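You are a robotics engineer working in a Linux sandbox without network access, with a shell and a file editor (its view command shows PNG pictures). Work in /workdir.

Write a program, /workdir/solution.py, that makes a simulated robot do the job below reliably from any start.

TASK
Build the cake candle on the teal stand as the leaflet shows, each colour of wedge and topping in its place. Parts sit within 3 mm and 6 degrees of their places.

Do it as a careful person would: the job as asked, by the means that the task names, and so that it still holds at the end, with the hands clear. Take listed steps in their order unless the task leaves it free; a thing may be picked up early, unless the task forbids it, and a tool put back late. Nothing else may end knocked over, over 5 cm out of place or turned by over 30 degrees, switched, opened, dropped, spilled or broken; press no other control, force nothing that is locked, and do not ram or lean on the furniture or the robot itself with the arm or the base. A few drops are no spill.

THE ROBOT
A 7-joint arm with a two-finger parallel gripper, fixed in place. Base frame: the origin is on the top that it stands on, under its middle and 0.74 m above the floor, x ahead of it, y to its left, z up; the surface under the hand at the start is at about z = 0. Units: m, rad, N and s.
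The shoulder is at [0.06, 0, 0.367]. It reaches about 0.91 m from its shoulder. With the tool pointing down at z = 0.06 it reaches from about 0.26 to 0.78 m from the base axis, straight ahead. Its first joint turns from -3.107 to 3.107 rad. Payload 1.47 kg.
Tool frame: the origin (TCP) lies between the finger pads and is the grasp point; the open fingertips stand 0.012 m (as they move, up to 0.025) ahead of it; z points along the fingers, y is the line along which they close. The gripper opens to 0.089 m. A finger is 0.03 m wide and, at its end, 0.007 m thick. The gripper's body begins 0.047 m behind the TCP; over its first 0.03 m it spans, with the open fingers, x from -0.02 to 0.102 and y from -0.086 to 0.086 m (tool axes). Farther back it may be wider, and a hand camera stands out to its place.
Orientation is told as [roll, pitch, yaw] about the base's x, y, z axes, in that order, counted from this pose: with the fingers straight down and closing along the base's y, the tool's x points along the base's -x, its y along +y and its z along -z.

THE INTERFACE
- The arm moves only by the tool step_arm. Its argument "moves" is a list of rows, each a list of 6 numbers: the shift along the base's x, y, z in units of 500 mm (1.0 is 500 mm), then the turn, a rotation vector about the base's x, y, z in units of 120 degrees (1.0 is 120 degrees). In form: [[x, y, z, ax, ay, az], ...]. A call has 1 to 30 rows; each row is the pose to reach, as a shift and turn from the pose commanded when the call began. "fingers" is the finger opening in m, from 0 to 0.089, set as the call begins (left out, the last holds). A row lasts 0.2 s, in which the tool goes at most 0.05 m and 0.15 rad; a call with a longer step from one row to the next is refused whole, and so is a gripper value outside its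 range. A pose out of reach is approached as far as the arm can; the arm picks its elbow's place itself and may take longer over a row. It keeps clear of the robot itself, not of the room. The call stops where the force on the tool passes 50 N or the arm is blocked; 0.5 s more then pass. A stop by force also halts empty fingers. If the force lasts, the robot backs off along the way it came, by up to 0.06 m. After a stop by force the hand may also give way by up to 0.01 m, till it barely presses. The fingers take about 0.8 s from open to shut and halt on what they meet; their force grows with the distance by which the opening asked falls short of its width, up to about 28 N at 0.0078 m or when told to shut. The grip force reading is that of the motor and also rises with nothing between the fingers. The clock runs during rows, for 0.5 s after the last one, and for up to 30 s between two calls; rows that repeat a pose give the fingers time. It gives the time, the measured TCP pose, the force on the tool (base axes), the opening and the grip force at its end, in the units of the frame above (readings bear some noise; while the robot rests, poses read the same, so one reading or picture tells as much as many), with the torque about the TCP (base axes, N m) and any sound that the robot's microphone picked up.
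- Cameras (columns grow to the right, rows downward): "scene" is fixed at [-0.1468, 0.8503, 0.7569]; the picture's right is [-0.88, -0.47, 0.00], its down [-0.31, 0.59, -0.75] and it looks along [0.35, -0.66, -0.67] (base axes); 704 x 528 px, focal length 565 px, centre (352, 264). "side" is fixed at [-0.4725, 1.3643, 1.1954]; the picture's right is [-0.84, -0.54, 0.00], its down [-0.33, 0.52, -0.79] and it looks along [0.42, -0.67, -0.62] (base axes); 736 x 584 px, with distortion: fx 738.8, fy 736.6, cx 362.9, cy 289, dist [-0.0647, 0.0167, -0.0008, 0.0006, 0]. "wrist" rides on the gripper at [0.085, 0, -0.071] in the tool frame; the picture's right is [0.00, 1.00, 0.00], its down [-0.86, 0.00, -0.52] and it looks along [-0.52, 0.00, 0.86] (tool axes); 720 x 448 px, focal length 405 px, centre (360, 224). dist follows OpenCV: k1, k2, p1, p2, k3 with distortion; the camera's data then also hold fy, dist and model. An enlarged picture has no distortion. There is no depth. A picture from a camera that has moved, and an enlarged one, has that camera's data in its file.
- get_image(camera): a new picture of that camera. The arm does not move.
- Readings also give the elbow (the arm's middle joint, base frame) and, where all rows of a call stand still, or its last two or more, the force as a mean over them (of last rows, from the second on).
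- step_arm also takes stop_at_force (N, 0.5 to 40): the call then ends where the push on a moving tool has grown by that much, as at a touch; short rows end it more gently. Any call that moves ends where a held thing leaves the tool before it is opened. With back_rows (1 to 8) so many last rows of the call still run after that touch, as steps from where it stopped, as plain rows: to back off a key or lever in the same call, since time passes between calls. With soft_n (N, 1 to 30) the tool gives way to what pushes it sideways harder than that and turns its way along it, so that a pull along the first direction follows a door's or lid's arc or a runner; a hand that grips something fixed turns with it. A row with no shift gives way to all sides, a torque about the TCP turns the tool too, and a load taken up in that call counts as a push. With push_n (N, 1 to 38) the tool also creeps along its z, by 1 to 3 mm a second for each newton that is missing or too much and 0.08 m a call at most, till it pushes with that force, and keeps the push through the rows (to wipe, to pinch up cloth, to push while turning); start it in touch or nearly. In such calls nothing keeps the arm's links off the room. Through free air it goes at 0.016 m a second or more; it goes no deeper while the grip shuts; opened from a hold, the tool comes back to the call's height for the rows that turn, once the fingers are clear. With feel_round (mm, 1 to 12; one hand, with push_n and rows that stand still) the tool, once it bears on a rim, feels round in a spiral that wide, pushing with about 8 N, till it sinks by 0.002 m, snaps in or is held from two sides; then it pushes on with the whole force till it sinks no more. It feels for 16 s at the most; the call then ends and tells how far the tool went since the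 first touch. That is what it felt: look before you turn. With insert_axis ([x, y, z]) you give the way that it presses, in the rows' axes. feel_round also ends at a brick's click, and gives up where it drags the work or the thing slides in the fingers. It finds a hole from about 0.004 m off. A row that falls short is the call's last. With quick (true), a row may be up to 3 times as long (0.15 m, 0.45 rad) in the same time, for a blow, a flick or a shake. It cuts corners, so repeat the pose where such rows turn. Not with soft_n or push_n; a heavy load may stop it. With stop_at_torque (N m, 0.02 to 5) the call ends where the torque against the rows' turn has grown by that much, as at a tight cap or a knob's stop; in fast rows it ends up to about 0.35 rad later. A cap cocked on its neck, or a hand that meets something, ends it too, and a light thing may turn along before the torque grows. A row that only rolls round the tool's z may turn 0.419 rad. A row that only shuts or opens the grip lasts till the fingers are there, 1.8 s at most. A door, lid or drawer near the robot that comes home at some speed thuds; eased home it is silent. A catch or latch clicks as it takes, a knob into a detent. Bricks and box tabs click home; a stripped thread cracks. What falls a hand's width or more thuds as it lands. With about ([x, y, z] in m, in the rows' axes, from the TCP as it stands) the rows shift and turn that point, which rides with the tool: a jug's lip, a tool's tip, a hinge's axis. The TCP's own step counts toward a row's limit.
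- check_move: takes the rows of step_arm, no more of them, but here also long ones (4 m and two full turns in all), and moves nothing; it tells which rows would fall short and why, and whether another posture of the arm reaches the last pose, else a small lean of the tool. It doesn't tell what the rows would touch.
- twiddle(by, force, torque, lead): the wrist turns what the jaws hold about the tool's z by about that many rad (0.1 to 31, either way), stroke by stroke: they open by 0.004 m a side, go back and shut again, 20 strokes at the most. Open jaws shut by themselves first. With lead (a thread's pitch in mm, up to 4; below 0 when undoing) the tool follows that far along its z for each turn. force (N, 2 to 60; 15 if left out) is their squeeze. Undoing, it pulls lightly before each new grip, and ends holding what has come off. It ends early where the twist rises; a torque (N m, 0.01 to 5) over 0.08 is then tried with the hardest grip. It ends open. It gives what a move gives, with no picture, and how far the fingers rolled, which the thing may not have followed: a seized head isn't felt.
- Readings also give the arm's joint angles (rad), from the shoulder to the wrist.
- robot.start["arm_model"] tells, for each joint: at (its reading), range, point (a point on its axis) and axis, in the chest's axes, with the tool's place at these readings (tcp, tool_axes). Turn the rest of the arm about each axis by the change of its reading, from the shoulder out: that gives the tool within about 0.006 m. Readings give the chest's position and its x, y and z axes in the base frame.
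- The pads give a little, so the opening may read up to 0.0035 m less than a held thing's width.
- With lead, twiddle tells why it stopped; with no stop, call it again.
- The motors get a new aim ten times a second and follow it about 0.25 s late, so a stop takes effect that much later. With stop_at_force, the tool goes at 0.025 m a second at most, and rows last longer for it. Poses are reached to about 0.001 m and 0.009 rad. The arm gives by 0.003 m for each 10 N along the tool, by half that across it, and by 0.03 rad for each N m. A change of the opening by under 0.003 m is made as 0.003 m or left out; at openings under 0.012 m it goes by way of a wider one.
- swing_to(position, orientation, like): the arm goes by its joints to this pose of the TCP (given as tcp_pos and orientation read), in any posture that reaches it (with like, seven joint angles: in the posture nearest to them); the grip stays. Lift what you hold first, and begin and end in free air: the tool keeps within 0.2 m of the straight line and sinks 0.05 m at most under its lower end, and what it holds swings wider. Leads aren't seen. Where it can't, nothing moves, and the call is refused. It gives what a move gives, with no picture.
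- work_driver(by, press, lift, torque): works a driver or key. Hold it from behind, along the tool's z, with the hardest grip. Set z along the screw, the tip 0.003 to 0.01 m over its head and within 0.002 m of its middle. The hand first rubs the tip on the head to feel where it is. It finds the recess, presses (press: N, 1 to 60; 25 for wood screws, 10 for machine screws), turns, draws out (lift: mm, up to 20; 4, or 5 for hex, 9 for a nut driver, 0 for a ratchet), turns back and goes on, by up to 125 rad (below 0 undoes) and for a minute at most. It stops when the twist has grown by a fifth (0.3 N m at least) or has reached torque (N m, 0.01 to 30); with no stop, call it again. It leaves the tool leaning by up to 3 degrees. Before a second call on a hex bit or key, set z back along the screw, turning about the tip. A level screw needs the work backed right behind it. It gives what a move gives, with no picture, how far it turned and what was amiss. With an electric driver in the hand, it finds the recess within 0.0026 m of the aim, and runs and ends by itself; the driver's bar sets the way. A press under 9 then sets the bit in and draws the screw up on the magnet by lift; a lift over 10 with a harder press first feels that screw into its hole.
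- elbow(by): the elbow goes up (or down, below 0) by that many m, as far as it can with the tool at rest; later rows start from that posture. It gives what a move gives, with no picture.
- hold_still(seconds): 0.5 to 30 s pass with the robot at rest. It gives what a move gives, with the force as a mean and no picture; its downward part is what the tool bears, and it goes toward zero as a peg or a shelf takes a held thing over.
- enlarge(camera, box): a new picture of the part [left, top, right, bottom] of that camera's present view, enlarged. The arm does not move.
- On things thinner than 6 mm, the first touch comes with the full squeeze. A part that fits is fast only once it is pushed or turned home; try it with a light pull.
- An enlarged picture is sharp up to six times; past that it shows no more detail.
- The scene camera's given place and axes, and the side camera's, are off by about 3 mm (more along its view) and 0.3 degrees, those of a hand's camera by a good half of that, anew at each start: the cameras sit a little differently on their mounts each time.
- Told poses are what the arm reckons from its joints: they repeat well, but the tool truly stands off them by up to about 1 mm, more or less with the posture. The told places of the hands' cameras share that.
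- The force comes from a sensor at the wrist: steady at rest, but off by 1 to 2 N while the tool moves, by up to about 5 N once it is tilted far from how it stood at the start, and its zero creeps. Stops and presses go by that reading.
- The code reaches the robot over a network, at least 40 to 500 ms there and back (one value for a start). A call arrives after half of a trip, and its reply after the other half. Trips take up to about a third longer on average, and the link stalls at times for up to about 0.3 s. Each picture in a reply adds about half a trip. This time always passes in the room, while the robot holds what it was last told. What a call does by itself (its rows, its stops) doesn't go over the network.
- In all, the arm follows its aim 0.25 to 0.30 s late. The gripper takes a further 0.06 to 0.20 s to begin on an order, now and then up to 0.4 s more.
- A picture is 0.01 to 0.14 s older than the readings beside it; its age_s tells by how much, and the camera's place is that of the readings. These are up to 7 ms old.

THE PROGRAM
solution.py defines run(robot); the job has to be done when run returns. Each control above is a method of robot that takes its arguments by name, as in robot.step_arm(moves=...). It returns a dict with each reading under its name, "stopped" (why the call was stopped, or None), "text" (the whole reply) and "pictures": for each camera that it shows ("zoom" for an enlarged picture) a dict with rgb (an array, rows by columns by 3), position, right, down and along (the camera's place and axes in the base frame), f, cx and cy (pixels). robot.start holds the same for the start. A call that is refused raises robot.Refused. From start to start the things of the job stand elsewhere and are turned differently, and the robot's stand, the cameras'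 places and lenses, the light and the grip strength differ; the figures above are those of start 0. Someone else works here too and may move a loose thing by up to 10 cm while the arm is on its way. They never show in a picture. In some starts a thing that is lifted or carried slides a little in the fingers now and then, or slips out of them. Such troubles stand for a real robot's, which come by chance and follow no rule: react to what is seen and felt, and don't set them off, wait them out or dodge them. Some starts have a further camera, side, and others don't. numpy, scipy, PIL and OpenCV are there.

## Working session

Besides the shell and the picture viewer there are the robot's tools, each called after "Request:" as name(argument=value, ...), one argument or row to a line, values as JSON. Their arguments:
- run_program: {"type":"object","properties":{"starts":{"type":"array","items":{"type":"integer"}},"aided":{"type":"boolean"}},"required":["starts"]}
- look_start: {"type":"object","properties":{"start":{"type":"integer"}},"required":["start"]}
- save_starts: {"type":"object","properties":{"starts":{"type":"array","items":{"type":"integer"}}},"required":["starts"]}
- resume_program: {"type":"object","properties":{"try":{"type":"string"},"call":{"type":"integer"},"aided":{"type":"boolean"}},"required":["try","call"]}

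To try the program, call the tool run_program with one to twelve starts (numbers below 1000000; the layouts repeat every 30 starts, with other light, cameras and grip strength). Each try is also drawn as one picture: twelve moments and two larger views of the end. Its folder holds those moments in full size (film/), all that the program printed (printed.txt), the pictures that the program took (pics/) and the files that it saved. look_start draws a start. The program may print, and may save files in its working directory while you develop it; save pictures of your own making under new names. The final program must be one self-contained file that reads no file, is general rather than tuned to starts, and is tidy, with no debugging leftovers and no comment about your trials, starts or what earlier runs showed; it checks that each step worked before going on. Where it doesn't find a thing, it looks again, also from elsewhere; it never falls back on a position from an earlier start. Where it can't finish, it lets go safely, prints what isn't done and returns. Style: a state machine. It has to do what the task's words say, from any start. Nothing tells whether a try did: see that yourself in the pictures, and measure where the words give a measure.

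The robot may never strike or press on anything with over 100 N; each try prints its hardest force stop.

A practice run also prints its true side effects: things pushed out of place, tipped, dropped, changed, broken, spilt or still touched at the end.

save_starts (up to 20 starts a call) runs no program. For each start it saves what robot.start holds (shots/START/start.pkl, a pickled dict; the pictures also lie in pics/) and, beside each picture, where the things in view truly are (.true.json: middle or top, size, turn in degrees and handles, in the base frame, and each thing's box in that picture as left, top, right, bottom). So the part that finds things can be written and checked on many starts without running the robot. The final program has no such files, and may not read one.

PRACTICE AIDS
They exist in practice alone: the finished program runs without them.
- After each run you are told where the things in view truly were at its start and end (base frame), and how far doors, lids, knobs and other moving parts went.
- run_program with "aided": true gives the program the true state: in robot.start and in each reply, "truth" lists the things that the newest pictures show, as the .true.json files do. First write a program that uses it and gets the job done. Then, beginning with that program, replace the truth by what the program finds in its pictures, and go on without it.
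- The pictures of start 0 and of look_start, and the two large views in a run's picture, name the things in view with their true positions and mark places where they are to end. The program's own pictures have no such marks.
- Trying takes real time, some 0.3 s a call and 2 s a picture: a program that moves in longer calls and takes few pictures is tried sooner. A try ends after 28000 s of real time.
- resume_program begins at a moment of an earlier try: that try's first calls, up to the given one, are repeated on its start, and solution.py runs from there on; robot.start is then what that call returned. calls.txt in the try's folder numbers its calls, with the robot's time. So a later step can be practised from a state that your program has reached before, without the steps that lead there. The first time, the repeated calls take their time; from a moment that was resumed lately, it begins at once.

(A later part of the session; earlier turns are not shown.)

```bash
cd /workdir; cat src/m6_scene.py
```

```text
# ---------------------------------------------------------------- what is where

HOVERS = {"wedge": 60 * MM, "candle": 60 * MM, "topping": 45 * MM, "flower": 45 * MM}
# Shifts and turns from its slot: within which a part counts as being there, as being in
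# its place, and as sitting so well that it isn't worth setting down again.
NEAR_SLOT = (8 * MM, 30 * DEG)
TOLERANCE = (2.8 * MM, 5.5 * DEG)
WELL_PLACED = {"wedge": (1.3 * MM, 2.5 * DEG), "candle": (1.1 * MM, 2.5 * DEG),
               "topping": (2.3 * MM, 5.5 * DEG), "flower": (1.8 * MM, 3.5 * DEG)}
VIEW_TO_VIEW = freedom((1.2 * MM * EX, 1.2 * MM * EY, 0.5 * MM * EZ))
NUDGED = freedom((0.7 * MM * EX, 0.7 * MM * EY), (0.015 * EZ,))
NEARBY = [np.zeros(6)] + [np.r_[2.2 * MM * heading(a), 0, 0, 0] for a in circle(6)]
PLAY = 0.6 * MM
CUP_TILT = 68 * DEG     # a topping so tilted lies with its belly in a hole and its peg beside it


@dataclass(eq=False)
class Part(Thing):
    """A part of the kit, with the views that show it where it is now."""
    views: list = field(default_factory=list)
    tries: int = 0
    looks: int = 0
    fallen: bool = False    # whether it has dropped since it was last taken
    lead: float = 0.0       # how much better it fits the views than if it lay otherwise

    def remember(self, view):
        """Keep the nearest views, one from each direction."""
        kept = []
        for other in best_views([view] + self.views, self.middle, 9):
            if all(self.parallax(other, each) > 15 * DEG for each in kept):
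                kept.append(other)
        self.views = kept[:4]

    def parallax(self, first, second):
        return np.arccos(min(unit(first.eye - self.middle) @ unit(second.eye - self.middle), 1))

    def close_views(self):
        return [view for view in self.views if norm(view.eye - self.middle) < 0.26]

    def side_on(self, view):
        ray = unit(view.eye - self.middle)
        return ray[2] < np.cos(35 * DEG) and abs(ray @ self.frame[:3, 2]) < 0.6

    @property
    def sure(self):
        """Whether it has been seen well enough to tell how it lies."""
        if self.upright and self.level < 3 * MM and not self.fallen and not self.kind.waist:
            return True
        views = self.close_views()
        return (any(self.parallax(*pair) > 35 * DEG for pair in itertools.combinations(views, 2))
                and self.lead > 0.08 and (self.upright or any(map(self.side_on, views))))


@dataclass(eq=False)
class Slot:
    """A place in the cake: on the stand, or on the part in the slot that carries it."""
    step: int
    kind: Kind
    frame: np.ndarray
    carrier: "Slot" = None
    part: Part = None
    done: bool = False
    tries: int = 0
    fills: int = 0


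def leaflet_slots():
    """The cake as the leaflet shows it, with the stand's -y towards the reader."""
    slots = []
    sectors = 2 * [("pink", "strawberry"), ("brown", "cream swirl"), ("yellow", "blueberry")]
    for k, (colour, topping) in enumerate(sectors):
        frame = flat_pose(0, 0, STAND_FLOOR, (60 * k - 90) * DEG) @ pose(WEDGE_RADIUS * EX)
        wedge = Slot(2 + k // 3, KINDS[colour + " wedge"], frame)
        slots += [wedge, Slot(5, KINDS[topping], pose(WEDGE_HOLE - PEG_LENGTH * EZ), wedge)]
    candle = Slot(4, KINDS["candle"], pose(STAND_FLOOR * EZ))
    return slots + [candle, Slot(6, KINDS["flower"], pose(CANDLE_SEAT * EZ), candle)]


class Scene:
    """What the robot believes to be where."""

    def __init__(self):
        self.robot = Thing(ROBOT, np.eye(4))
        self.stand = self.leaflet = self.rack = None
        self.parts = []
        self.missing = []       # parts that have gone from where they were last seen
        self.mistakes = []      # things that weren't there at a second look
        self.slots = leaflet_slots()
        self.clutter = Clutter()
        cells = square(0.88, 0.04) + BASE_AXIS + 10 * MM * EZ
        self.cells = cells[(norm(cells - BASE_AXIS) < 0.9) & (cells[:, 0] > -0.15)]
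        self.sightings = np.zeros(len(self.cells))

    def fixtures(self):
        return [t for t in (self.robot, self.leaflet, self.stand, self.rack) if t]

    def things(self, *without):
        return [t for t in self.fixtures() + self.parts if t not in without]

    def around(self, view, *things):
        return in_line(self.things(*things), things[0].middle, [view])

    def seated(self, family=None):
        return [s.part for s in self.slots if s.part and family in (None, s.kind.family)]

    def loose(self, kind=None):
        return [p for p in self.parts if p not in self.seated() and kind in (None, p.kind)]

    def lacking(self, kind):
        return kind.count - sum(part.kind is kind for part in self.parts)

    def on_cake(self, thing):
        return thing.middle[2] > 20 * MM and self.stand.covers(thing.middle, 0)

    def bounds(self, visited):
        """The sides within which there is no wall: round the table as far as it has been seen
        and where the hand has been, open towards the reader."""
        sides = footprint(np.vstack([self.clutter.bare, ROBOT.corners, visited]))
        if not self.leaflet:
            return sides
        back, foot = self.leaflet.frame[:2, 1], self.leaflet.frame[:2, 3]
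        return np.vstack([sides[sides[:, :2] @ back > -0.8],
                          np.r_[back, -back @ foot - WALL_BEHIND_LEAFLET]])

    # -- the slots

    def base(self, slot):
        return slot.carrier.part if slot.carrier else self.stand

    def due(self, slot):
        """The frame in which the leaflet shows a slot's part."""
        return (self.due(slot.carrier) if slot.carrier else self.stand.frame) @ slot.frame

    def misfit(self, slot, part):
        """How far a part is shifted and turned from a slot."""
        due = part.kind.twin(self.due(slot), part.frame)
        return np.array([norm(part.middle - place(due, part.kind.middle)),
                         angle_between(due, part.frame)])

    def settle(self):
        """Work out which part is in which slot, and whether it sits well enough there."""
        for slot in self.slots:
            fitting = [part for part in self.parts if part.kind is slot.kind and self.base(slot)]
            slot.part = next((p for p in fitting if all(self.misfit(slot, p) < NEAR_SLOT)), None)
            if slot.part:
                slot.part.frame = slot.kind.twin(slot.part.frame, self.due(slot))
            limits = TOLERANCE if slot.done or slot.fills > 2 else WELL_PLACED[slot.kind.family]
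            was = slot.done  #D
            slot.done = bool(slot.part) and all(self.misfit(slot, slot.part) < limits)
            if slot.part and not (was and slot.done): D("misfit", slot.done, self.misfit(slot, slot.part) / (MM, DEG), slot.part)  #D

    def unseat(self, part):
        for slot in self.slots:
            if slot.part is part:
                slot.part, slot.done = None, False

    # -- taking in pictures

    def map_table(self, view):
        self.clutter.find_table(view, self.things())
        self.sightings += coverage(view.tool[None], self.cells, self.fixtures())[0]

    def carve(self, views):
        tall = [t for t in (self.robot, self.leaflet) if t]
        for view in views:
            self.clutter.carve(view, self.things(*tall), tall)

    def find_fixtures(self, views):
        if not self.stand:
            self.stand = next(iter(find(STAND, views, [self.robot])), None)
        if self.stand:
            self.leaflet = find_leaflet(views, self.stand) or self.leaflet

    def discover(self, views, held=None):
        """Look in views for the things whose places aren't known."""
        self.rack = self.rack or find_rack(views, self.things())
        for kind in (kind for kind in KINDS.values() if self.lacking(kind)):
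            lost = [part for part in self.missing if part.kind is kind]
            bases = [thing for thing in self.things(held) if lost and thing.deck]
            for thing in self.strays(kind, views, bases)[:self.lacking(kind)]:
                part = Part(kind, thing.frame, best_views(views, thing.middle))
                if lost:
                    self.missing.remove(lost[0])
                    part.fallen = lost.pop(0).fallen
                self.parts.append(part)
                D("found", part)  #D

    def strays(self, kind, views, bases=()):
        """Things of a kind that show in views and aren't known yet, the likeliest first."""
        return [thing for thing in find(kind, views, self.things(), bases)
                if self.clutter.over_table(thing.middle, -0.04) and not self.is_decoy(thing)
                and not self.leaflet.covers(thing.middle, 7 * MM)]

    def is_decoy(self, thing):
        """Whether something at a thing's place has more than once been mistaken for its like."""
        return sum(other.kind is thing.kind and norm(other.middle - thing.middle) < 0.06
                   for other in self.mistakes) > 1

    def presence(self, thing, view):
        """True or False where a view tells whether a thing is still in its place, else None."""
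        ray = view.eye - thing.middle
        if (view.depth(thing.middle) > 0.6 or unit(ray)[2] < np.sin(GRAZING)
                or not view.frames(view.project(thing.middle), -60)):
            return None
        doubt = 1.5 * MM + 0.008 * ray @ ray / ray[2]
        sights, scores = match(thing.kind, thing.frame, [view], self.around(view, thing),
                               square(doubt, doubt / 3))
        best = np.argmax(sights * scores)
        if sights[best, 0] > 0.3 and scores[best, 0] > 0.55:
            return True
        return False if sights.min() > 0.6 and scores.max() < 0.3 else None

    def observe(self, view, held=None):
        """Keep up with loose parts that have been moved, and with the clutter."""
        for part in (part for part in self.loose() if part is not held):
            there = self.presence(part, view)
            if there:
                part.remember(view)
            elif there is None:
                self.follow(part, view)
            else:
                D("gone", part)  #D
                self.relocate(part, view)
        self.map_table(view)
        self.discover([view], held)
        self.carve([view])

    def follow(self, part, view):
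        """Move a part that is out of sight to where a stray one like it shows close by."""
        if self.lacking(part.kind) or view.depth(part.middle) > 0.4:
            return
        for thing in self.strays(part.kind, [view])[:1]:
            if norm(thing.middle - part.middle) < 0.11:
                D("moved", part, thing)  #D
                part.frame, part.views, part.looks = thing.frame, [view], 0

    def forget(self, part):
        """Give up a part's place."""
        self.unseat(part)
        self.parts.remove(part)
        self.missing.append(Part(part.kind, part.frame, fallen=part.fallen))
        if not part.fallen or part.views:
            self.mistakes.append(part)

    def relocate(self, part, view):
        """Fit a part anew with a view; tells whether it is still there."""
        if self.on_cake(part):
            self.fit_cake(view, part)
        others = self.things(part)
        part.remember(view)
        earlier = part.close_views() if len(part.close_views()) > 1 else part.views
        fits = []
        for views in ([view, *(v for v in earlier if v is not view)], [view]):
            thing, score, lead = locate(part.kind, part.middle, views, others, 9 * MM,
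                                        base_under(others, part.middle), part.frame,
                                        part.fallen or part.kind.tumbled(part.frame))
            here = agreement(*match(part.kind, thing.frame, [view], others))[0]
            D("relocate", len(views), round(score, 2), round(here, 2), round(lead, 2), thing)  #D
            if score > 0.42 and here > 0.25:
                fits.append((here + 0.25 * (len(views) > 1), thing.frame, views, lead))
            if len(views) == 1 or here > 0.7:
                break
        if not fits:
            self.forget(part)
            return False
        _, frame, part.views, part.lead = max(fits, key=lambda fit: fit[0])
        part.frame = part.kind.twin(frame, part.frame)
        return True

    def move_stand(self, frame):
        """Move the stand and all that is on it."""
        motion = frame @ np.linalg.inv(self.stand.frame)
        for thing in [self.stand] + self.seated():
            thing.frame = motion @ thing.frame

    def fit_cake(self, view, without=None):
        """Fit the stand with its wedges as they show from where the hand is now; tells
        whether they are still there, or None where the view shows too little of them."""
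        self.move_stand(shifted(self.stand.frame, -self.stand.frame[2, 3] * EZ))
        body = [self.stand] + [part for part in self.seated("wedge") if part is not without]
        copies = [Thing(thing.kind, thing.frame) for thing in body]
        quality = refine_best(copies, [view], self.around(view, *body), VIEW_TO_VIEW, NEARBY)
        D("cake", round(quality, 2), (copies[0].middle - self.stand.middle) / MM, copies[0])  #D
        if quality > 0.35 and self.presence(copies[0], view) is not False:
            self.move_stand(copies[0].frame)
            return True
        return False if any(self.presence(thing, view) is False for thing in body) else None

    def fit_base(self, base, view):
        """Fit a thing that a part is to be set down on; tells whether it is still there."""
        if base is self.rack:
            motions = np.hstack([VIEW_TO_VIEW, freedom(turns=(0.01 * EZ,))])
            base.frame = shifted(base.frame, -base.frame[2, 3] * EZ)
            quality = refine_best([base], [view], self.around(view, base), motions, NEARBY)
            D("rack", round(quality, 2), base)  #D
            return quality > 0.25
        if base is self.robot:
            return True
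        there = self.fit_cake(view)
        if not there:
            return there is None
        if base is not self.stand:
            refine([base], [view], self.around(view, base), NUDGED)
        return self.presence(base, view) is not False

    def review(self, view):
        """Fit the stand and then each part in the cake; tells whether the stand is there."""
        there = self.fit_cake(view)
        if not there:
            return there is None
        refine([self.stand], [view], self.around(view, self.stand), NUDGED[:, :2])
        for part in self.seated():
            there = self.presence(part, view)
            if there:
                refine([part], [view], self.around(view, part), NUDGED)
                part.remember(view)
            elif there is False:
                D("stirred", part)  #D
                part.views, part.looks = [], 0
                self.relocate(part, view)
        return True

    def refind_stand(self, view):
        """Find the stand and its turn near its last place; tells whether it is there."""
        if self.seated("wedge") and self.fit_cake(view):
            return self.review(view)
        frame, score = best_match(STAND, [self.stand.frame], [view], self.seated(),
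                                  square(0.12, 3 * MM), slack=2.5 * MM)
        D("refind", round(score, 2), (frame - self.stand.frame)[:3, 3] / MM)  #D
        if score < 0.4:
            return False
        self.move_stand(frame)
        if self.seated("wedge"):
            frames = [self.stand.frame @ flat_pose(0, 0, 0, a) for a in span(80 * DEG, DEG)]
            scores = np.array([sum(agreement(*match(
                wedge.kind, frame @ np.linalg.inv(self.stand.frame) @ wedge.frame, [view]))[0]
                for wedge in self.seated("wedge")) for frame in frames])
            self.move_stand(frames[int(np.median(np.flatnonzero(scores > scores.max() - 0.05)))])
            return self.review(view)
        there = bool(self.fit_cake(view))
        facing = yaw_of(self.leaflet.frame)
        yaw = facing + wrap(rib_bearing(self.stand, [view]) - facing, 60 * DEG)
        self.stand.frame = flat_pose(*self.stand.frame[:3, 3], yaw)
        return there

    # -- where a part can go

    def slot_goals(self, slot):
        """Goals in a slot, as near to the leaflet's place as the play of a peg or wick allows."""
        base = self.base(slot)
        offset = (np.linalg.inv(base.frame) @ self.due(slot) - slot.frame)[:3, 3] * (1, 1, 0)
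        seat = shifted(slot.frame, unit(offset) * min(norm(offset), PLAY))
        drops = (0, 2 * MM, 4 * MM) if slot.kind.waist else (0,)
        return [Goal(base, seat @ flat_pose(0, 0, 0, spin), HOVERS[slot.kind.family],
                     drop / (1.2 * MM), drop)
                for spin in circle(slot.kind.turns or 24) for drop in drops]

    def free_spots(self, part, count=6):
        """Spots of bare table with much room round them, within easy reach, and their costs."""
        cells = self.clutter.bare[self.clutter.over_table(self.clutter.bare, 0.08)]
        others = self.things(part)
        filled = np.vstack([place(t.frame, t.kind.cloud[::4]) for t in others]
                           + [self.clutter.foreign(self.things())])
        room = KDTree(filled[:, :2]).query(cells[:, :2])[0]
        behind = (cells - self.leaflet.frame[:3, 3]) @ self.leaflet.frame[:3, 1]
        merit = (np.minimum(room, 0.12) - 0.05 * norm(cells - self.stand.middle)
                 - 0.5 * np.maximum(np.abs(norm(cells - BASE_AXIS) - 0.47) - 0.1, 0))
        merit[(room < part.kind.radius + 15 * MM) | (behind > 0)] = -np.inf
        spots = []
        while len(spots) < count and np.isfinite(merit).any():
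            spots.append((cells[merit.argmax()], 30 * (0.12 - merit.max())))
            merit[norm(cells - spots[-1][0]) < 0.07] = -np.inf
        return spots

    def table_goals(self, part, rotation, cost=0.0):
        """Goals on free table for a part that is turned so, with any yaw."""
        return [Goal(self.robot, part.kind.resting(spot, turn(yaw * EZ) @ rotation),
                     HOVERS[part.kind.family], cost + crowded)
                for spot, crowded in self.free_spots(part) for yaw in circle(12)]

    def rack_goals(self, part, rotation, cost, drops):
        """Goals in the rack's free holes for a topping that is turned so, with any yaw."""
        free = [hole for hole, mouth in zip(RACK_HOLES, self.rack.sockets) if all(
            norm(other.middle - mouth) > other.kind.radius + 20 * MM
            for other in self.parts if other is not part)]
        return [Goal(self.rack, part.kind.nested(hole, turn(yaw * EZ) @ rotation),
                     HOVERS["topping"], cost + drop / (1.2 * MM), drop)
                for hole in free for yaw in circle(12) for drop in drops]

    def righting_goals(self, part):
        """Goals short of the cake at which a part is nearer to standing than it is now."""
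        kind, rotation, goals = part.kind, part.frame[:3, :3], []
        worst = kind.fall(rotation) - 20 * DEG
        for laid in kind.laid(rotation)[bool(kind.waist):]:
            if kind.fall(laid) < worst:
                goals += self.table_goals(part, laid, 1 + (kind.fall(laid) / (36 * DEG)) ** 2)
        if self.rack and kind.waist and worst > 0:
            goals += self.rack_goals(part, tipped(rotation, 0), 0, (0, 2 * MM, 4 * MM))
            if worst > CUP_TILT:
                goals += self.rack_goals(part, tipped(rotation, CUP_TILT), 5, (0,))
        return goals
```

```bash
cd /workdir; cat st.py; cat src/dev_wrap.py; grep -n "short" runs/019_start154/trace.txt | head -50; grep -n "short" runs/019_start157/trace.txt | head -40
```

```text
"""st.py RUN regex [a b]: compact trace grep"""
import sys,re,glob
r=glob.glob(f'runs/{sys.argv[1]}')[0]; a,b=(int(sys.argv[3]),int(sys.argv[4])) if len(sys.argv)>3 else (0,1e9); last=None
for l in open(r+'/trace.txt'):
    m=re.match(r'\s*(\d+) (p\d+) +\d+s (.*)',l)
    if not m: print(l.rstrip()[:200]); continue
    s=m[3].replace(', ',',').replace('cream swirl','sw').replace('strawberry','str').replace('blueberry','blu').replace(' wedge','').replace(' drop0.0','').replace(' way0','')
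    if a<=int(m[1])<=b and re.search(sys.argv[2],s) and s!=last: print(m[1],s[:190]); last=s


# ================= dev only
import pickle as _pk, time as _time, traceback as _tb
_TRUE={'pink wax cake wedge':'pink wedge','brown wax cake wedge':'brown wedge','yellow wax cake wedge':'yellow wedge','wax strawberry':'strawberry','wax blueberry':'blueberry','wax cream swirl':'cream swirl','cream centre candle':'candle','purple wax flower':'flower','topping rack':'rack','leaflet':'leaflet'}
_T={'truth':[],'out':None,'n':0,'pic':0,'t0':_time.process_time()}
def _name(t): return 'stand' if 'stand' in t['name'] else _TRUE.get(t['name'])
def _fmt(x):
    if isinstance(x,Thing):
        c=place(x.frame,(x.kind.corners.min(0)+x.kind.corners.max(0))/2)
        s='<%s %s t%.0f y%.0f'%(x.kind.name,np.round(c*1000).astype(int).tolist(),tilt_of(x.frame)/DEG,(yaw_of(x.frame) if x.upright else bearing(x.frame[:3,2]))/DEG)
        if x.kind.family=='wedge' and not x.upright: s+=' up%s'%np.round(x.frame[2,:3],1).tolist()
        T=[t for t in _T['truth'] if _name(t)==x.kind.name]
        if T:
            t=min(T,key=lambda t:norm(t['centre']-c)); s+=' ERR %s t%.0f'%(np.round((c-t['centre'])*1000,1).tolist(),t['tilt'])
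            if x.kind.turns or x.kind.family in('stand','leaflet'): s+=' dy%.1f'%(wrap(yaw_of(x.frame)-t['yaw']*DEG,2*np.pi/(x.kind.turns or 1))/DEG)
        return s+'>'
    if isinstance(x,Transfer):
        G=x.goal.frame@x.grasp
        return '<cost%.1f w%.0f op%.0f way%.0f place%.0f goal %s t%.0f drop%.1f>'%(x.cost,x.width*1e3,x.opening*1e3,np.arccos(x.way[2]/norm(x.way))/DEG,180-tilt_of(G)/DEG,np.round(x.goal.frame[:3,3]*1e3).astype(int).tolist(),tilt_of(x.goal.frame)/DEG,x.goal.drop*1e3)
    if isinstance(x,np.ndarray): return str(np.round(x,2 if x.dtype!=bool else 0).tolist()) if x.dtype!=bool else str(x.tolist())
    if isinstance(x,(float,np.floating)): return '%.2f'%x
    return str(x)
def D(*a):
    if a[0]=='held' and 'log' in _T: _T['log'][_T['last']][2]['held']=(a[2].kind.name,a[2].frame.copy())
    if _T['out']: _T['out'].write('%4d p%-3d %5.0fs '%(_T['n'],_T['pic'],_time.process_time()-_T['t0'])+' '.join(map(_fmt,a))+'\n'); _T['out'].flush()
class _Rec:
    def __init__(s,r):
        s._r=r; s.Refused=r.Refused; s.start={k:v for k,v in r.start.items() if k!='truth'}; s.log=[('start',{},s._slim(r.start))]
    def _slim(s,r):
        r=dict(r)
        if r.get('pictures'): r['pictures']={k:{a:(cv2.imencode('.png',b)[1] if a=='rgb' else b) for a,b in p.items()} for k,p in r['pictures'].items()}
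        return r
    def __getattr__(s,name):
        def call(**kw):
            _T['n']+=1
            try: r=getattr(s._r,name)(**kw)
            except s.Refused as e: s.log.append((name,kw,str(e))); D('REFUSED',name,e); raise
            s.log.append((name,kw,s._slim(r)))
            if r.get('pictures'): _T['pic']+=1; _T['truth']=r.get('truth') or []; _T['last']=len(s.log)-1; _T['log']=s.log
            if r.get('stopped') and not(kw.get('stop_at_force')): D('STOPPED',name,r['stopped'])
            return {k:v for k,v in r.items() if k!='truth'}
        return call
_run=run
def run(robot):
    _T['out']=open('trace.txt','w'); rec=_Rec(robot)
    try: _run(rec)
    except Exception: D(_tb.format_exc()); print(_tb.format_exc()[-600:])
    finally:
        try:
            for cam in ('scene','wrist'): rec.get_image(camera=cam)
        except Exception: pass
        _pk.dump(rec.log,open('log.pkl','wb'))
93:  59 p13     41s short -0.09 [0.22, 0.05, -0.09]
114:  78 p16     45s short -0.17 [-0.09, -0.34, -0.17]
135:  95 p19     49s short 0.61 [0.25, -0.2, 0.61]
157: 113 p22     54s short 14.70 [0.18, 0.33, 14.7]
163: 118 p23     55s short 14.01 [0.04, 0.31, 14.01]
169: 123 p24     56s short 14.33 [-0.37, 0.26, 14.33]
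175: 128 p25     58s short 14.65 [0.56, 0.85, 14.65]
181: 133 p26     60s short 13.78 [-0.37, 0.31, 13.78]
187: 138 p27     61s short 16.41 [-0.52, -0.25, 16.41]
193: 143 p28     62s short 14.09 [0.8, 0.57, 14.09]
200: 150 p29     63s short 1.41 [0.26, 0.54, 1.41]
218: 167 p32     66s short 0.78 [0.45, 0.12, 0.78]
239: 184 p35     70s short 0.01 [0.48, -0.18, 0.01]
259: 203 p38     76s short -0.03 [0.58, -0.05, -0.03]
277: 219 p41     79s short 0.74 [1.04, -0.33, 0.74]
298: 238 p44     83s short 0.27 [0.22, 0.18, 0.27]
321: 259 p48     90s short 0.27 [0.25, -0.28, 0.27]
343: 280 p52    101s short 0.19 [-0.16, -0.3, 0.19]
365: 301 p56    110s short -0.89 [-0.35, 0.42, -0.89]
390: 324 p61    118s short -0.77 [-0.21, -0.16, -0.77]
413: 345 p65    134s short 0.11 [0.48, -0.15, 0.11]
435: 366 p69    145s short 0.86 [0.04, -0.14, 0.86]
454: 386 p72    152s short -1.15 [0.01, -0.06, -1.15]
480: 406 p76    158s short 0.54 [-0.37, -0.12, 0.54]
67:  44 p13     45s short 0.51 [-0.46, 0.23, 0.51]
88:  61 p16     49s short 5.21 [-0.23, -0.23, 5.21]
94:  67 p17     50s short 6.89 [-0.32, 0.16, 6.89]
100:  73 p18     51s short 5.60 [-0.07, -0.53, 5.6]
106:  79 p19     52s short 1.96 [-0.33, 0.25, 1.96]
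127:  96 p22     56s short 16.83 [0.33, 0.26, 16.83]
133: 101 p23     57s short 18.25 [-0.16, -0.5, 18.25]
139: 106 p24     58s short 18.77 [1.08, 0.55, 18.77]
145: 111 p25     59s short 18.42 [0.2, 0.14, 18.42]
151: 117 p26     60s short 5.30 [0.71, -0.22, 5.3]
157: 122 p27     61s short 18.90 [-0.28, -0.04, 18.9]
163: 128 p28     63s short 2.09 [-0.44, 0.16, 2.09]
183: 146 p31     67s short 5.27 [0.95, 0.81, 5.27]
201: 162 p34     70s short 1.14 [-0.43, 0.07, 1.14]
222: 179 p37     74s short 0.29 [0.71, 0.04, 0.29]
243: 198 p40     80s short 0.35 [0.15, 0.53, 0.35]
264: 215 p43     85s short 0.05 [0.25, -0.5, 0.05]
293: 244 p48     94s short -0.53 [0.47, -0.04, -0.53]
315: 268 p52     99s short -0.36 [0.08, -0.26, -0.36]
350: 301 p59    114s short 1.10 [0.16, -0.1, 1.1]
372: 323 p63    122s short -0.78 [-0.0, -0.03, -0.78]
395: 344 p67    131s short -0.11 [-0.33, -0.27, -0.11]
422: 367 p72    143s short 6.43 [-0.08, -0.48, 6.43]
428: 373 p73    144s short 7.57 [0.28, -0.13, 7.57]
434: 379 p74    145s short 7.74 [0.34, 0.15, 7.74]
440: 385 p75    146s short 4.86 [-0.65, 0.16, 4.86]
462: 405 p79    151s short -0.62 [0.77, -0.1, -0.62]
481: 422 p82    155s short -1.62 [0.03, 0.01, -1.62]
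507: 442 p86    162s short -0.30 [0.5, 0.11, -0.3]
533: 462 p90    171s short 0.03 [0.25, 0.23, 0.03]
```

```bash
cd /workdir; cat src/m1_shapes.py
```

```text
"""Build the wax cake candle on its stand.

The program is a state machine (class Job).  It finds the parts with the wrist
camera by fitting their shapes to the pictures, plans each transfer against a
model of the hand, the arm and the table, and looks at every part again before
it is gripped, before it is set down and after it is let go.
Lengths are metres, angles radians, poses 4 x 4 matrices in the base frame.
"""
import enum
import functools
import itertools
from dataclasses import dataclass, field

import cv2
import numpy as np
from scipy import ndimage
from scipy.linalg import block_diag
from scipy.spatial import ConvexHull, KDTree
from scipy.spatial.transform import Rotation

MM = 0.001
DEG = np.pi / 180
EX, EY, EZ = np.eye(3)


# ---------------------------------------------------------------- geometry

def turn(vector):
    """Rotation matrices from rotation vectors."""
    return Rotation.from_rotvec(vector).as_matrix()


def turn_vector(matrix):
    return Rotation.from_matrix(matrix).as_rotvec()


def pose(position=(0, 0, 0), rotation=None):
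    result = np.eye(4)
    result[:3, 3] = position
    if rotation is not None:
        result[:3, :3] = rotation
    return result


def flat_pose(x, y, z, yaw):
    return pose((x, y, z), turn(yaw * EZ))


def shifted(poses, shift):
    result = np.array(poses)
    result[..., :3, 3] += shift
    return result


def twist(frame, centre, motion):
    """A frame after a shift and a turn about a centre, six numbers in all."""
    rotation = turn(motion[3:])
    return pose(centre + motion[:3] - rotation @ centre, rotation) @ frame


def place(poses, points):
    """Points given in the frame of one or many poses, in the outer frame."""
    points = np.asarray(points, float)
    if points.ndim == 1:
        return poses[..., :3, :3] @ points + poses[..., :3, 3]
    return points @ np.swapaxes(poses[..., :3, :3], -1, -2) + poses[..., None, :3, 3]


def norm(vectors):
    return np.linalg.norm(vectors, axis=-1)


def unit(vectors):
    return vectors / np.maximum(norm(vectors), 1e-12)[..., None]


def heading(angle):
    return np.array([np.cos(angle), np.sin(angle), 0.0])


def bearing(vector):
    return np.arctan2(vector[..., 1], vector[..., 0])


def wrap(angle, period=2 * np.pi):
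    return (angle + period / 2) % period - period / 2


def yaw_of(frame):
    return bearing(frame[..., :3, 0])


def tilt_of(frame):
    return np.arccos(np.clip(frame[..., 2, 2], -1, 1))


def angle_between(first, second):
    """How far two frames are turned from each other."""
    return norm(turn_vector(first[:3, :3].T @ second[:3, :3]))


def swivel(start, end):
    """The smallest rotation that takes one direction to another."""
    axis = np.cross(start, end)
    return turn(unit(axis) * np.arctan2(norm(axis), start @ end))


def tipped(rotation, tilt):
    """A rotation after the shortest turn that brings its z to a tilt."""
    return turn((tilt - tilt_of(rotation)) * unit(np.cross(EZ, rotation[:, 2]))) @ rotation


def box(xs, ys, zs):
    """Corners of a box given in millimetres."""
    return np.array(list(itertools.product(xs, ys, zs)), float) * MM


def prism(outline, low, high):
    """Corners of an upright prism given in millimetres."""
    return np.array([(x, y, z) for z in (low, high) for x, y in outline]) * MM


def lathe(profile, sides=20, centre=(0, 0)):
    """Corners of a turned shape from (height, radius) pairs in millimetres."""
    return np.array([(centre[0] + r * np.cos(a), centre[1] + r * np.sin(a), z)
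                     for z, r in profile for a in circle(sides)]) * MM


def bands(outline, heights):
    """Points on level lines round an upright prism given in millimetres, each with the
    direction of its line and that of its face."""
    rows = []
    for start, end in itertools.pairwise(np.array([*outline, outline[0]])):
        along, count = unit(np.r_[end - start, 0]), max(int(norm(end - start) / 3), 1)
        facing = np.cross(along, EZ) * np.sign(np.cross(along, EZ)[:2] @ start)
        rows += [(np.r_[start + (end - start) * (k + 0.5) / count, z] * MM, along, facing)
                 for k in range(count) for z in heights]
    return np.array(rows)


def patches(outline, heights):
    """Small patches that tile an upright prism given in millimetres, cut at some heights:
    their middles, and their outward normals, as long as their shares of the area."""
    outline, rows = np.array(outline), []
    for start, end in zip(outline, np.roll(outline, -1, 0)):
        count = int(norm(end - start) / 7) + 1
        facing = np.cross(np.r_[end - start, 0], EZ) / count
        facing *= np.sign(facing[:2] @ start)
        rows += [(np.r_[start + (end - start) * (k + 0.5) / count, (low + high) / 2],
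                  facing * (high - low))
                 for k in range(count) for low, high in itertools.pairwise(heights)]
    cells = square(36, 6)
    rows += [(cell + height * EZ, way * 36 * EZ) for height, way in ((0, -1), (heights[-1], 1))
             for cell in cells[outside(footprint(outline), cells) < 0]]
    middles, normals = np.swapaxes(rows, 0, 1)
    return middles * MM, normals / norm(normals).sum()


def chunks(count, size):
    return [slice(start, start + size) for start in range(0, count, size)]


def grid(*axes):
    """All points whose coordinates come from the given lists."""
    return np.stack(np.meshgrid(*axes, indexing="ij"), -1).reshape(-1, len(axes))


def span(reach, step):
    count = round(reach / step)
    return np.arange(-count, count + 1) * step


def square(reach, step):
    return grid(span(reach, step), span(reach, step), [0])


def circle(count):
    return np.arange(count) * 2 * np.pi / count


def footprint(points):
    """The sides of the smallest convex patch of table under the points."""
    return ConvexHull(points[:, :2]).equations


def outside(sides, points):
    """How far points lie outside the sides of a footprint."""
    return (points[..., :2] @ sides[:, :2].T + sides[:, 2]).max(-1)


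def skin(corners, step):
    """Points about a step apart on the surface of a convex piece."""
    points = []
    for a, b, c in corners[ConvexHull(corners).simplices]:
        count = int(max(norm(a - b), norm(b - c), norm(c - a)) / step * 1.5) + 2
        shares = grid(*[np.linspace(0, 1, count)] * 2)
        points.append(a + shares[shares.sum(1) < 1.001] @ [b - a, c - a])
    points = np.vstack([corners] + points)
    return points[np.unique(np.round(points / step), axis=0, return_index=True)[1]]


# ---------------------------------------------------------------- the kit

@dataclass(eq=False)
class Kind:
    """A sort of thing.  Its frame has z up its axis and the origin at its foot."""
    name: str
    family: str
    colour: str
    solids: list        # convex pieces that make up its bulk
    painted: list       # convex pieces, or flat faces, that show its colour
    holes: tuple = ()   # flat circles that show dark
    lines: np.ndarray = None    # bands that show on its sides
    facets: tuple = None        # patches that tile a block
    rests: tuple = ()   # rotation vectors of the ways it can lie on a table
    turns: int = 1      # how many times a turn about its axis repeats it; 0 if round
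    count: int = 1
    grain: float = 2 * MM
    deck: float = None  # the height at which other things can lie on it
    sockets: tuple = ()     # the mouths of its holes for pegs
    waist: tuple = None     # a topping's height and width where it is widest

    def corners(self):
        return np.vstack(self.solids)

    def middle(self):
        return (self.solids[0].min(0) + self.solids[0].max(0)) / 2

    def radius(self):
        return norm(self.corners - self.middle).max()

    def walls(self):
        return [np.unique(ConvexHull(s).equations.round(6), axis=0) for s in self.solids]

    def cloud(self):
        return np.vstack([skin(solid, self.grain) for solid in self.solids])

    def tumbled(self, frame):
        """Whether it is a block whose top is no longer what shows best."""
        return self.facets is not None and tilt_of(frame) > 20 * DEG

    def coat(self, frame):
        """The pieces that show its colour in a frame."""
        return self.solids[:1] if self.tumbled(frame) else self.painted

    def fall(self, rotation):
        """How far it is from standing; a wedge on its flank has to be turned twice."""
        return tilt_of(rotation) + (self.family == "wedge") * abs(rotation[2, 1])

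    def laid(self, rotation):
        """A rotation after the shortest turns that stand it up and lay it in each of its rests."""
        rests = [np.zeros(3), *self.rests]
        if self.family == "wedge":
            return [swivel(rotation @ turn(rest)[2], EZ) @ rotation for rest in rests]
        return [tipped(rotation, norm(rest)) for rest in rests]

    def settled(self, rotation):
        """The nearest rotation in which it rests on a level."""
        return min(self.laid(rotation), key=lambda laid: angle_between(laid, rotation))

    def resting(self, spot, rotation, height=0.0):
        """The frame in which it is turned so and lies with its middle over a spot."""
        origin = np.r_[spot[:2], 0] - rotation @ self.middle
        origin[2] = height - (self.corners @ rotation[2]).min()
        return pose(origin, rotation)

    def nested(self, socket, rotation):
        """The frame in which a topping so turned has its peg, or else its belly, in a hole."""
        rise = -(self.solids[0] @ rotation[2]).min()
        if tilt_of(rotation) < 55 * DEG:
            along = -(rise + SOCKET_CHAMFER) / rotation[2, 2]
        else:
            along, rise = self.waist[0] * MM, rise - SOCKET_CHAMFER
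        return pose(socket + np.r_[-along * rotation[:2, 2], rise], rotation)

    def twin(self, frame, like):
        """Of the frames in which it looks as it does in one, the nearest to another."""
        rest = frame[:3, :3].T @ like[:3, :3]
        spin = np.arctan2(rest[1, 0] - rest[0, 1], rest[0, 0] + rest[1, 1])
        if self.turns:
            spin -= wrap(spin, 2 * np.pi / self.turns)
        return frame @ flat_pose(0, 0, 0, spin)


@dataclass(eq=False)
class Thing:
    kind: Kind
    frame: np.ndarray

    @property
    def middle(self):
        return place(self.frame, self.kind.middle)

    @property
    def upright(self):
        return tilt_of(self.frame) < 25 * DEG

    @property
    def level(self):
        return place(self.frame, self.kind.corners)[:, 2].min()

    @property
    def deck(self):
        """The level at which things can lie on it, if they can."""
        return self.frame[2, 3] + self.kind.deck if self.kind.deck and self.upright else None

    @property
    def sockets(self):
        return [place(self.frame, socket) for socket in self.kind.sockets] if self.upright else []

    def differs(self, other):
        """Whether another thing is tilted otherwise or lies at another height."""
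        rolled = self.kind.family == "wedge" and self.frame[2, :3] @ other.frame[2, :3] < 0.9
        return (rolled or self.frame[:3, 2] @ other.frame[:3, 2] < 0.9
                or abs(self.middle[2] - other.middle[2]) > 5 * MM)

    def covers(self, points, margin):
        """Whether points lie over or under its bulk."""
        return outside(footprint(place(self.frame, self.kind.solids[0])), points) < margin

    def holds(self, points):
        """Whether each point lies inside the thing."""
        local = place(np.linalg.inv(self.frame), points)
        return np.any([(local @ walls[:, :3].T + walls[:, 3]).max(-1) < 0
                       for walls in self.kind.walls], 0)


def screened(eye, things, points):
    """Whether any of the things stands between an eye and each point."""
    hidden = np.zeros(len(points), bool)
    for thing in things:
        inverse = np.linalg.inv(thing.frame)
        start, ends = place(inverse, eye), place(inverse, points)
        near = norm(np.cross(unit(ends - start), thing.kind.middle - start)) < thing.kind.radius
        for walls in thing.kind.walls if near.any() else ():
            outside = walls[:, :3] @ start + walls[:, 3] - 0.7 * MM
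            rate = (ends[near] - start) @ walls[:, :3].T + 1e-12
            enter = np.where(rate < 0, -outside / rate, 0).max(1)
            leave = np.where(rate > 0, -outside / rate, 1).min(1)
            hidden[near] |= enter < np.minimum(leave, 1 - 2 * MM / norm(ends[near] - start))
    return hidden


WEDGE_RADIUS = 46.4 * MM
WEDGE_OUTLINE = [(-23.8, -9.5), (-23.8, 9.5), (-22.0, 11.3)] + [
    (71 * np.cos(a) - 46.8, 71 * np.sin(a)) for a in np.linspace(27.6, -27.6, 9) * DEG
] + [(-22.0, -11.3)]
WEDGE_STRIPES = (10.8, 15.8, 25.8, 29.3)
WEDGE_HOLE = np.array([6.0, 0, 40]) * MM
WEDGE_RESTS = (-90 * DEG * heading(30 * DEG), 90 * DEG * heading(-30 * DEG),
               90 * DEG * EY, -90 * DEG * EY, 169.5 * DEG * EY)
SOCKET_CHAMFER = 1.6 * MM
PEG_LENGTH = 8.9 * MM
PEG = lathe([(0, 2.5), (1, 3.4), (9.5, 3.4)], 12)
STRAWBERRY = lathe([(8.9, 7.5), (11, 10), (15, 11.3), (19, 11.3), (24.2, 10.4), (28.7, 8.3),
                    (32.2, 5.8), (34.4, 3), (35, 1)])
BLUEBERRY = lathe([(8.8, 5), (9.8, 7), (12, 8.8), (15, 9.9), (17.8, 10.2), (20.6, 9.9),
                   (23.6, 8.6), (26.4, 6), (27.4, 3.5)])
SWIRL = lathe([(8.8, 9.2), (12.6, 11.6), (19.6, 10.5), (24.6, 7.5), (29, 3.9), (33, 1)], 16)
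CANDLE_SEAT = 68.3 * MM
PETALS = [lathe([(0, 7.5), (11.8, 7.5), (13, 6.3)], 14, 10 * heading(a)[:2]) for a in circle(6)]


def tilts(*degrees):
    return tuple(d * DEG * EY for d in degrees)


def wedge_kind(colour):
    return Kind(colour + " wedge", "wedge", colour,
                [prism(WEDGE_OUTLINE, 0, 40), lathe([(40, 1.2), (47, 1.2)], 6, (-14.5, 0))],
                [prism(0.985 * np.array(WEDGE_OUTLINE), 39.6, 39.6)],
                [lathe([(38.4, 4.2)], 16, (6, 0))],
                bands(WEDGE_OUTLINE, (0, *WEDGE_STRIPES)),
                patches(WEDGE_OUTLINE, sorted([0, 5.4, 20.8, 34.6, 40, *WEDGE_STRIPES])),
                WEDGE_RESTS, count=2, deck=WEDGE_HOLE[2], sockets=[WEDGE_HOLE])


def topping_kind(name, colour, body, waist, rests):
    return Kind(name, "topping", colour, [body, PEG], [body, PEG], rests=rests, turns=0, count=2,
                waist=waist)


KINDS = {kind.name: kind for kind in (
    wedge_kind("pink"), wedge_kind("brown"), wedge_kind("yellow"),
    Kind("candle", "candle", "white",
         [lathe([(0, 21), (68.3, 21)], 28), lathe([(68.3, 1.3), (90, 1.3)], 6)],
         [lathe([(68.3, 19.6)], 36)], (), bands([20.3 * heading(a)[:2] for a in circle(120)], (0,)),
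         patches([21 * heading(a)[:2] for a in circle(20)], np.linspace(0, 68.3, 13)),
         tilts(90), turns=0, deck=CANDLE_SEAT),
    topping_kind("strawberry", "red", STRAWBERRY, (18, 22.9), tilts(122)),
    topping_kind("blueberry", "blue", BLUEBERRY, (17.8, 20), tilts(82, 127)),
    topping_kind("cream swirl", "white", SWIRL, (15.5, 23.4), tilts(53, 93, 128)),
    Kind("flower", "flower", "purple", [np.vstack(PETALS)],
         PETALS + [lathe([(0, 12), (13, 12)], 6)], [lathe([(11.4, 2.5)], 12)],
         rests=(90 * DEG * EX,), turns=6),
)}

STAND_FLOOR = 30 * MM
STAND = Kind("stand", "stand", "teal",
             [lathe([(25, 80), (36, 80)], 60), lathe([(0, 50), (25, 50)])],
             [lathe([(26, 77), (29, 80), (34, 80), (36, 78)], 72)], turns=0, grain=3 * MM,
             deck=STAND_FLOOR)
RACK_HOLES = np.array([(x, 0, 18) for x in range(-125, 126, 50)]) * MM
RACK_BAR = box((-150, 150), (-20, 20), (0, 18))
RACK = Kind("rack", "rack", "rack", [RACK_BAR], [RACK_BAR[1::2]],
            [lathe([(-1.6, 4.2)], 16) + hole for hole in RACK_HOLES], turns=2, grain=3 * MM,
            deck=RACK_HOLES[0, 2], sockets=RACK_HOLES)
LEAFLET_FACE = np.array([(x, y, z) for x in (-210, 210) for y, z in ((0, 5), (141, 265))]) * MM
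LEAFLET = Kind("leaflet", "leaflet", "white",
               [np.vstack([LEAFLET_FACE, box((-210, 210), (0, 193), (0,))])], [LEAFLET_FACE],
               grain=5 * MM)
WALL_BEHIND_LEAFLET = 0.19
ROBOT = Kind("robot", "robot", "black",
             [box((-140, 140), (-130, 213), (70, 100)), lathe([(0, 90), (70, 90)], 20, (60, 0)),
              lathe([(100, 68), (440, 68)], 16, (60, 0)),
              lathe([(100, 35), (900, 35)], 10, (-100, 170))], [], grain=6 * MM, deck=0.1)
```

```bash
cd /workdir; python3 st.py 019_start154 . 96 152; echo; python3 st.py 019_start157 . 46 130; cat logs.py | head -40
```

```text
97 -- CHECK
99 cake 0.73 [0.4,0.33,-0.41] <stand [460,79,18] t0 y-135 ERR [-0.3,1.3,-0.4] t0 dy0.3>
99 cake 0.80 [0.03,-0.14,-0.24] <stand [460,80,18] t0 y-135 ERR [-0.5,1.8,-0.2] t0 dy0.3>
99 merit 1.05
99 relocate 1 0.94 0.94 1 <yellow [448,35,53] t0 y-104 ERR [-0.1,1.9,-0.7] t0 dy0.6>
99 misfit True [0.18,0.27] <yellow [448,35,53] t0 y-104 ERR [-0.1,1.9,-0.7] t0 dy0.6>
99 -- CHOOSE
99 plan <pink [226,107,24] t0 y-144 ERR [-1.3,0.7,-0.5] t0 dy-0.4> 6 <cost4.2 w48 op64 place32 goal [493,47,30] t0> None
99 -- APPROACH
102 merit 0.87
102 relocate 3 0.95 0.92 1 <pink [226,108,24] t0 y-144 ERR [-1.0,2.1,-0.5] t0 dy-0.1>
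102 merit 0.48
102 near True room 5.37
102 -- GRIP
106 grip 47.60 48.00 [0.22,0.29,0.61]
107 -- CARRY
111 held 0.65 <pink [493,48,114] t1 y-45 ERR [-0.1,-1.0,0.5] t0 dy0.2> [-0.09,-0.24,-1.29] 0.75
111 cake 0.65 [-1.21,-2.38,0.4] <stand [458,77,18] t0 y-135 ERR [-1.7,-0.5,0.4] t0 dy0.3>
111 room 0.86
111 -- SET_DOWN
113 short 14.70 [0.18,0.33,14.7]
114 -- CARRY
116 held 0.70 <pink [491,45,114] t0 y-45 ERR [-0.2,-0.3,0.9] t1 dy0.2> [0.18,-0.14,0.01] 0.17
116 cake 0.65 [-0.16,-0.06,0.32] <stand [458,77,18] t0 y-135 ERR [-1.8,-0.6,0.3] t0 dy0.3>
116 room 0.70
116 -- SET_DOWN
118 short 14.01 [0.04,0.31,14.01]
119 -- CARRY
121 held 0.69 <pink [491,45,114] t0 y-45 ERR [-0.4,-0.2,0.7] t0 dy0.2> [-0.09,-0.14,0.08] 0.15
121 cake 0.64 [-0.19,-0.09,0.27] <stand [458,77,18] t0 y-135 ERR [-2.0,-0.7,0.3] t0 dy0.3>
121 room 0.74
121 -- SET_DOWN
123 short 14.33 [-0.37,0.26,14.33]
124 -- CARRY
126 held 0.71 <pink [491,45,114] t0 y-45 ERR [-1.3,-0.1,0.7] t0 dy0.1> [-0.2,-0.02,-0.03] 0.10
126 cake 0.65 [0.08,0.02,0.28] <stand [458,77,18] t0 y-135 ERR [-2.0,-0.7,0.3] t0 dy0.3>
126 room 0.85
126 -- SET_DOWN
128 short 14.65 [0.56,0.85,14.65]
129 -- CARRY
131 held 0.71 <pink [491,45,114] t0 y-45 ERR [-1.2,-0.1,0.7] t1 dy-0.7> [0.07,-0.08,-0.31] 0.09
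131 cake 0.66 [-0.03,0.06,0.47] <stand [458,77,18] t0 y-135 ERR [-2.0,-0.6,0.5] t0 dy0.3>
131 room 0.60
131 -- SET_DOWN
133 short 13.78 [-0.37,0.31,13.78]
134 -- CARRY
136 held 0.71 <pink [491,45,114] t0 y-45 ERR [-1.0,-0.6,0.9] t1 dy-0.7> [0.13,-0.07,-0.09] 0.09
136 cake 0.65 [0.04,0.08,0.44] <stand [458,77,18] t0 y-135 ERR [-2.0,-0.5,0.4] t0 dy0.3>
136 room 0.41
136 -- SET_DOWN
138 short 16.41 [-0.52,-0.25,16.41]
139 -- CARRY
141 held 0.71 <pink [490,45,113] t0 y-45 ERR [-0.5,0.0,1.4] t1 dy-0.7> [-0.3,-0.0,0.03] 0.04
141 cake 0.65 [-0.12,-0.05,0.49] <stand [458,77,18] t0 y-135 ERR [-2.1,-0.6,0.5] t0 dy0.3>
141 room 0.68
141 -- SET_DOWN
143 short 14.09 [0.8,0.57,14.09]
144 -- DIVERT
144 divert [0.58,0.24,0.0]
144 -- CARRY
147 held 0.69 <pink [576,240,83] t1 y-45 ERR [-0.1,-0.1,0.9] t1 dy0.0> [0.69,-0.02,0.11] 1.00
147 room 14.80
147 -- SET_DOWN
150 short 1.41 [0.26,0.54,1.41]
150 -- RELEASE
152 -- CHECK

46 -- CHECK
48 cake 0.81 [0.3,0.88,0.65] <stand [426,113,19] t0 y-135 ERR [1.9,-0.5,0.7] t0 dy0.1>
48 cake 0.81 [-0.02,0.02,0.7] <stand [426,113,19] t0 y-135 ERR [1.9,-0.4,0.7] t0 dy0.1>
48 merit 1.02
48 relocate 1 0.94 0.94 1 <pink [393,146,54] t0 y135 ERR [1.3,-0.3,0.2] t0 dy0.1>
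48 misfit True [0.45,0.0] <pink [393,146,54] t0 y135 ERR [1.3,-0.3,0.2] t0 dy0.1>
48 -- CHOOSE
48 plan <brown [366,-16,24] t0 y-62 ERR [-0.3,0.5,-0.5] t0 dy-0.5> 2 <cost0.8 w48 op64 place0 goal [381,100,31] t0> None
48 -- APPROACH
51 merit 0.78
51 relocate 4 0.92 0.94 1 <brown [365,-17,24] t0 y-61 ERR [-0.5,0.0,-0.5] t0 dy0.6>
51 near True room 15.00
51 -- GRIP
55 grip 47.50 48.00 [0.62,0.11,-0.06]
56 -- CARRY
58 held 0.65 <brown [382,101,116] t0 y-165 ERR [0.8,0.6,1.5] t0 dy0.0> [0.11,-0.33,-2.0] 0.22
58 cake 0.70 [-0.6,2.44,0.47] <stand [425,115,18] t0 y-135 ERR [1.3,2.0,0.5] t0 dy0.1>
58 room 4.65
58 -- SET_DOWN
61 short 5.21 [-0.23,-0.23,5.21]
62 -- CARRY
64 held 0.67 <brown [380,103,115] t0 y-165 ERR [0.5,0.0,2.5] t0 dy-0.0> [-0.31,0.05,-0.8] 0.16
64 cake 0.65 [0.41,-0.05,0.19] <stand [426,115,18] t0 y-135 ERR [1.7,1.9,0.2] t0 dy0.1>
64 room 4.86
64 -- SET_DOWN
67 short 6.89 [-0.32,0.16,6.89]
68 -- CARRY
70 held 0.65 <brown [381,102,113] t0 y-165 ERR [0.4,0.3,2.4] t1 dy-0.0> [0.2,-0.37,0.58] 0.14
70 cake 0.65 [0.24,0.17,0.2] <stand [426,115,18] t0 y-135 ERR [2.0,2.1,0.2] t0 dy0.1>
70 room 4.62
70 -- SET_DOWN
73 short 5.60 [-0.07,-0.53,5.6]
74 -- CARRY
76 held 0.68 <brown [381,103,114] t0 y-165 ERR [1.0,-0.3,2.1] t0 dy0.2> [0.13,0.13,-0.02] 0.12
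76 cake 0.66 [0.06,-0.19,0.25] <stand [426,115,18] t0 y-135 ERR [2.0,1.9,0.3] t0 dy0.1>
76 room 4.46
76 -- SET_DOWN
79 short 1.96 [-0.33,0.25,1.96]
79 -- RELEASE
81 -- CHECK
83 cake 0.75 [0.06,-0.9,0.06] <stand [426,114,18] t0 y-135 ERR [2.1,1.0,0.1] t0 dy0.1>
83 cake 0.79 [-0.13,-0.24,0.37] <stand [426,114,18] t0 y-135 ERR [1.9,1.2,0.4] t0 dy0.1>
83 merit 1.00
83 relocate 1 0.94 0.94 1 <brown [382,102,54] t0 y-165 ERR [0.8,1.0,-0.1] t0 dy0.4>
83 misfit True [0.8,0.22] <brown [382,102,54] t0 y-165 ERR [0.8,1.0,-0.1] t0 dy0.4>
83 -- CHOOSE
83 plan <yellow [266,58,23] t0 y-117 ERR [1.1,1.5,-0.5] t0 dy-0.1> 4 <cost3.1 w48 op64 place20 goal [414,69,30] t0> None
83 -- APPROACH
86 merit 0.80
86 relocate 2 0.95 0.94 1 <yellow [265,57,23] t0 y-116 ERR [-0.3,0.3,-0.5] t0 dy0.7>
86 near True room 15.00
86 -- GRIP
90 grip 47.50 48.00 [-0.08,0.11,-0.25]
91 -- CARRY
94 held 0.65 <yellow [415,70,116] t0 y-105 ERR [-0.2,-0.3,1.9] t0 dy-0.1> [0.01,-0.25,-1.94] 0.18
94 cake 0.65 [-1.44,0.28,0.37] <stand [425,114,18] t0 y-135 ERR [0.5,1.5,0.4] t0 dy0.1>
94 room 0.84
94 -- SET_DOWN
96 short 16.83 [0.33,0.26,16.83]
97 -- CARRY
99 held 0.70 <yellow [414,69,114] t1 y-105 ERR [0.9,-0.4,2.4] t0 dy0.3> [1.16,-0.02,-0.73] 0.52
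99 cake 0.58 [-0.69,0.76,-0.22] <stand [424,115,18] t0 y-135 ERR [-0.2,2.2,-0.2] t0 dy0.1>
99 room -0.78
99 -- SET_DOWN
101 short 18.25 [-0.16,-0.5,18.25]
102 -- CARRY
104 held 0.71 <yellow [412,71,113] t0 y-105 ERR [0.9,-0.2,2.2] t1 dy0.2> [0.14,-0.19,0.02] 0.13
104 cake 0.58 [0.08,0.25,-0.32] <stand [424,115,18] t0 y-135 ERR [-0.1,2.5,-0.3] t0 dy0.1>
104 room -0.98
104 -- SET_DOWN
106 short 18.77 [1.08,0.55,18.77]
107 -- CARRY
109 held 0.72 <yellow [411,70,113] t0 y-105 ERR [1.5,-0.0,2.1] t1 dy0.1> [-0.24,0.01,-0.09] 0.03
109 cake 0.57 [0.13,-0.16,-0.31] <stand [424,115,18] t0 y-135 ERR [0.0,2.3,-0.3] t0 dy0.1>
109 room -0.78
109 -- SET_DOWN
111 short 18.42 [0.2,0.14,18.42]
112 -- CARRY
114 held 0.69 <yellow [412,71,113] t0 y-105 ERR [1.0,-0.3,2.2] t1 dy0.1> [-0.07,-0.23,-0.05] 0.11
114 cake 0.57 [0.02,-0.06,-0.02] <stand [424,115,18] t0 y-135 ERR [0.1,2.3,-0.0] t0 dy0.1>
114 room -0.75
114 -- SET_DOWN
117 short 5.30 [0.71,-0.22,5.3]
118 -- CARRY
120 held 0.68 <yellow [412,70,113] t0 y-105 ERR [1.4,-0.1,1.7] t1 dy0.3> [0.64,0.52,0.32] 0.33
120 cake 0.57 [0.39,-0.22,-0.3] <stand [424,115,18] t0 y-135 ERR [0.4,2.0,-0.3] t0 dy0.1>
120 room -1.09
120 -- SET_DOWN
122 short 18.90 [-0.28,-0.04,18.9]
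123 -- CARRY
125 held 0.69 <yellow [412,71,114] t1 y-105 ERR [1.4,-0.4,2.1] t0 dy0.1> [-0.61,-0.22,-0.02] 0.28
125 cake 0.57 [-0.4,0.05,-0.0] <stand [424,115,18] t0 y-135 ERR [0.0,2.1,-0.0] t0 dy0.1>
125 room -0.71
125 -- SET_DOWN
128 short 2.09 [-0.44,0.16,2.09]
128 -- RELEASE
130 -- CHECK
from dev import *
from lib import _name,_TRUE
from scipy.spatial.transform import Rotation
def load(run):
    log=pickle.load(open(f'runs/{run}/log.pkl','rb')); out=[]; last=log[0][2]
    for n,(name,kw,r) in enumerate(log[1:],1):
        if isinstance(r,str): continue
        if 'tcp_pos' in r: last=r
        for k,p in (r.get('pictures') or {}).items():
            tool=pose(last['tcp_pos'],Rotation.from_euler('xyz',last['orientation']).as_matrix()@TOOL_DOWN)
            out.append(dict(n=n,cam=k,raw=p,tool=tool,opening=last['opening'],truth=r.get('truth') or [],grip=last['grasp_force']))
    return out
def pic(d): return {**d['raw'],'rgb':cv2.imdecode(d['raw']['rgb'],1)}
def view(d,mount=np.eye(4)): return View(pic(d),mount,d['tool'],d['opening'])
def mount_of(P): return calibrate([view(d) for d in P[:8]])
def tthings(d):
    out=[]
    for t in d['truth']:
        n=_name(t)
        if n is None: continue
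        kind={'stand':STAND,'rack':RACK,'leaflet':LEAFLET}.get(n) or KINDS[n]
        f=flat_pose(*t['centre'],t['yaw']*DEG)@pose(-(kind.corners.min(0)+kind.corners.max(0))/2)
        if t['tilt']<3:
            lv=np.array([0,.03,.0611,.1]); k=np.argmin(abs(lv-f[2,3]))
            if abs(lv[k]-f[2,3])<.0015: f[2,3]=lv[k]
        th=Thing(kind,f); th.tilt=t['tilt']; out.append(th)
    return out
```

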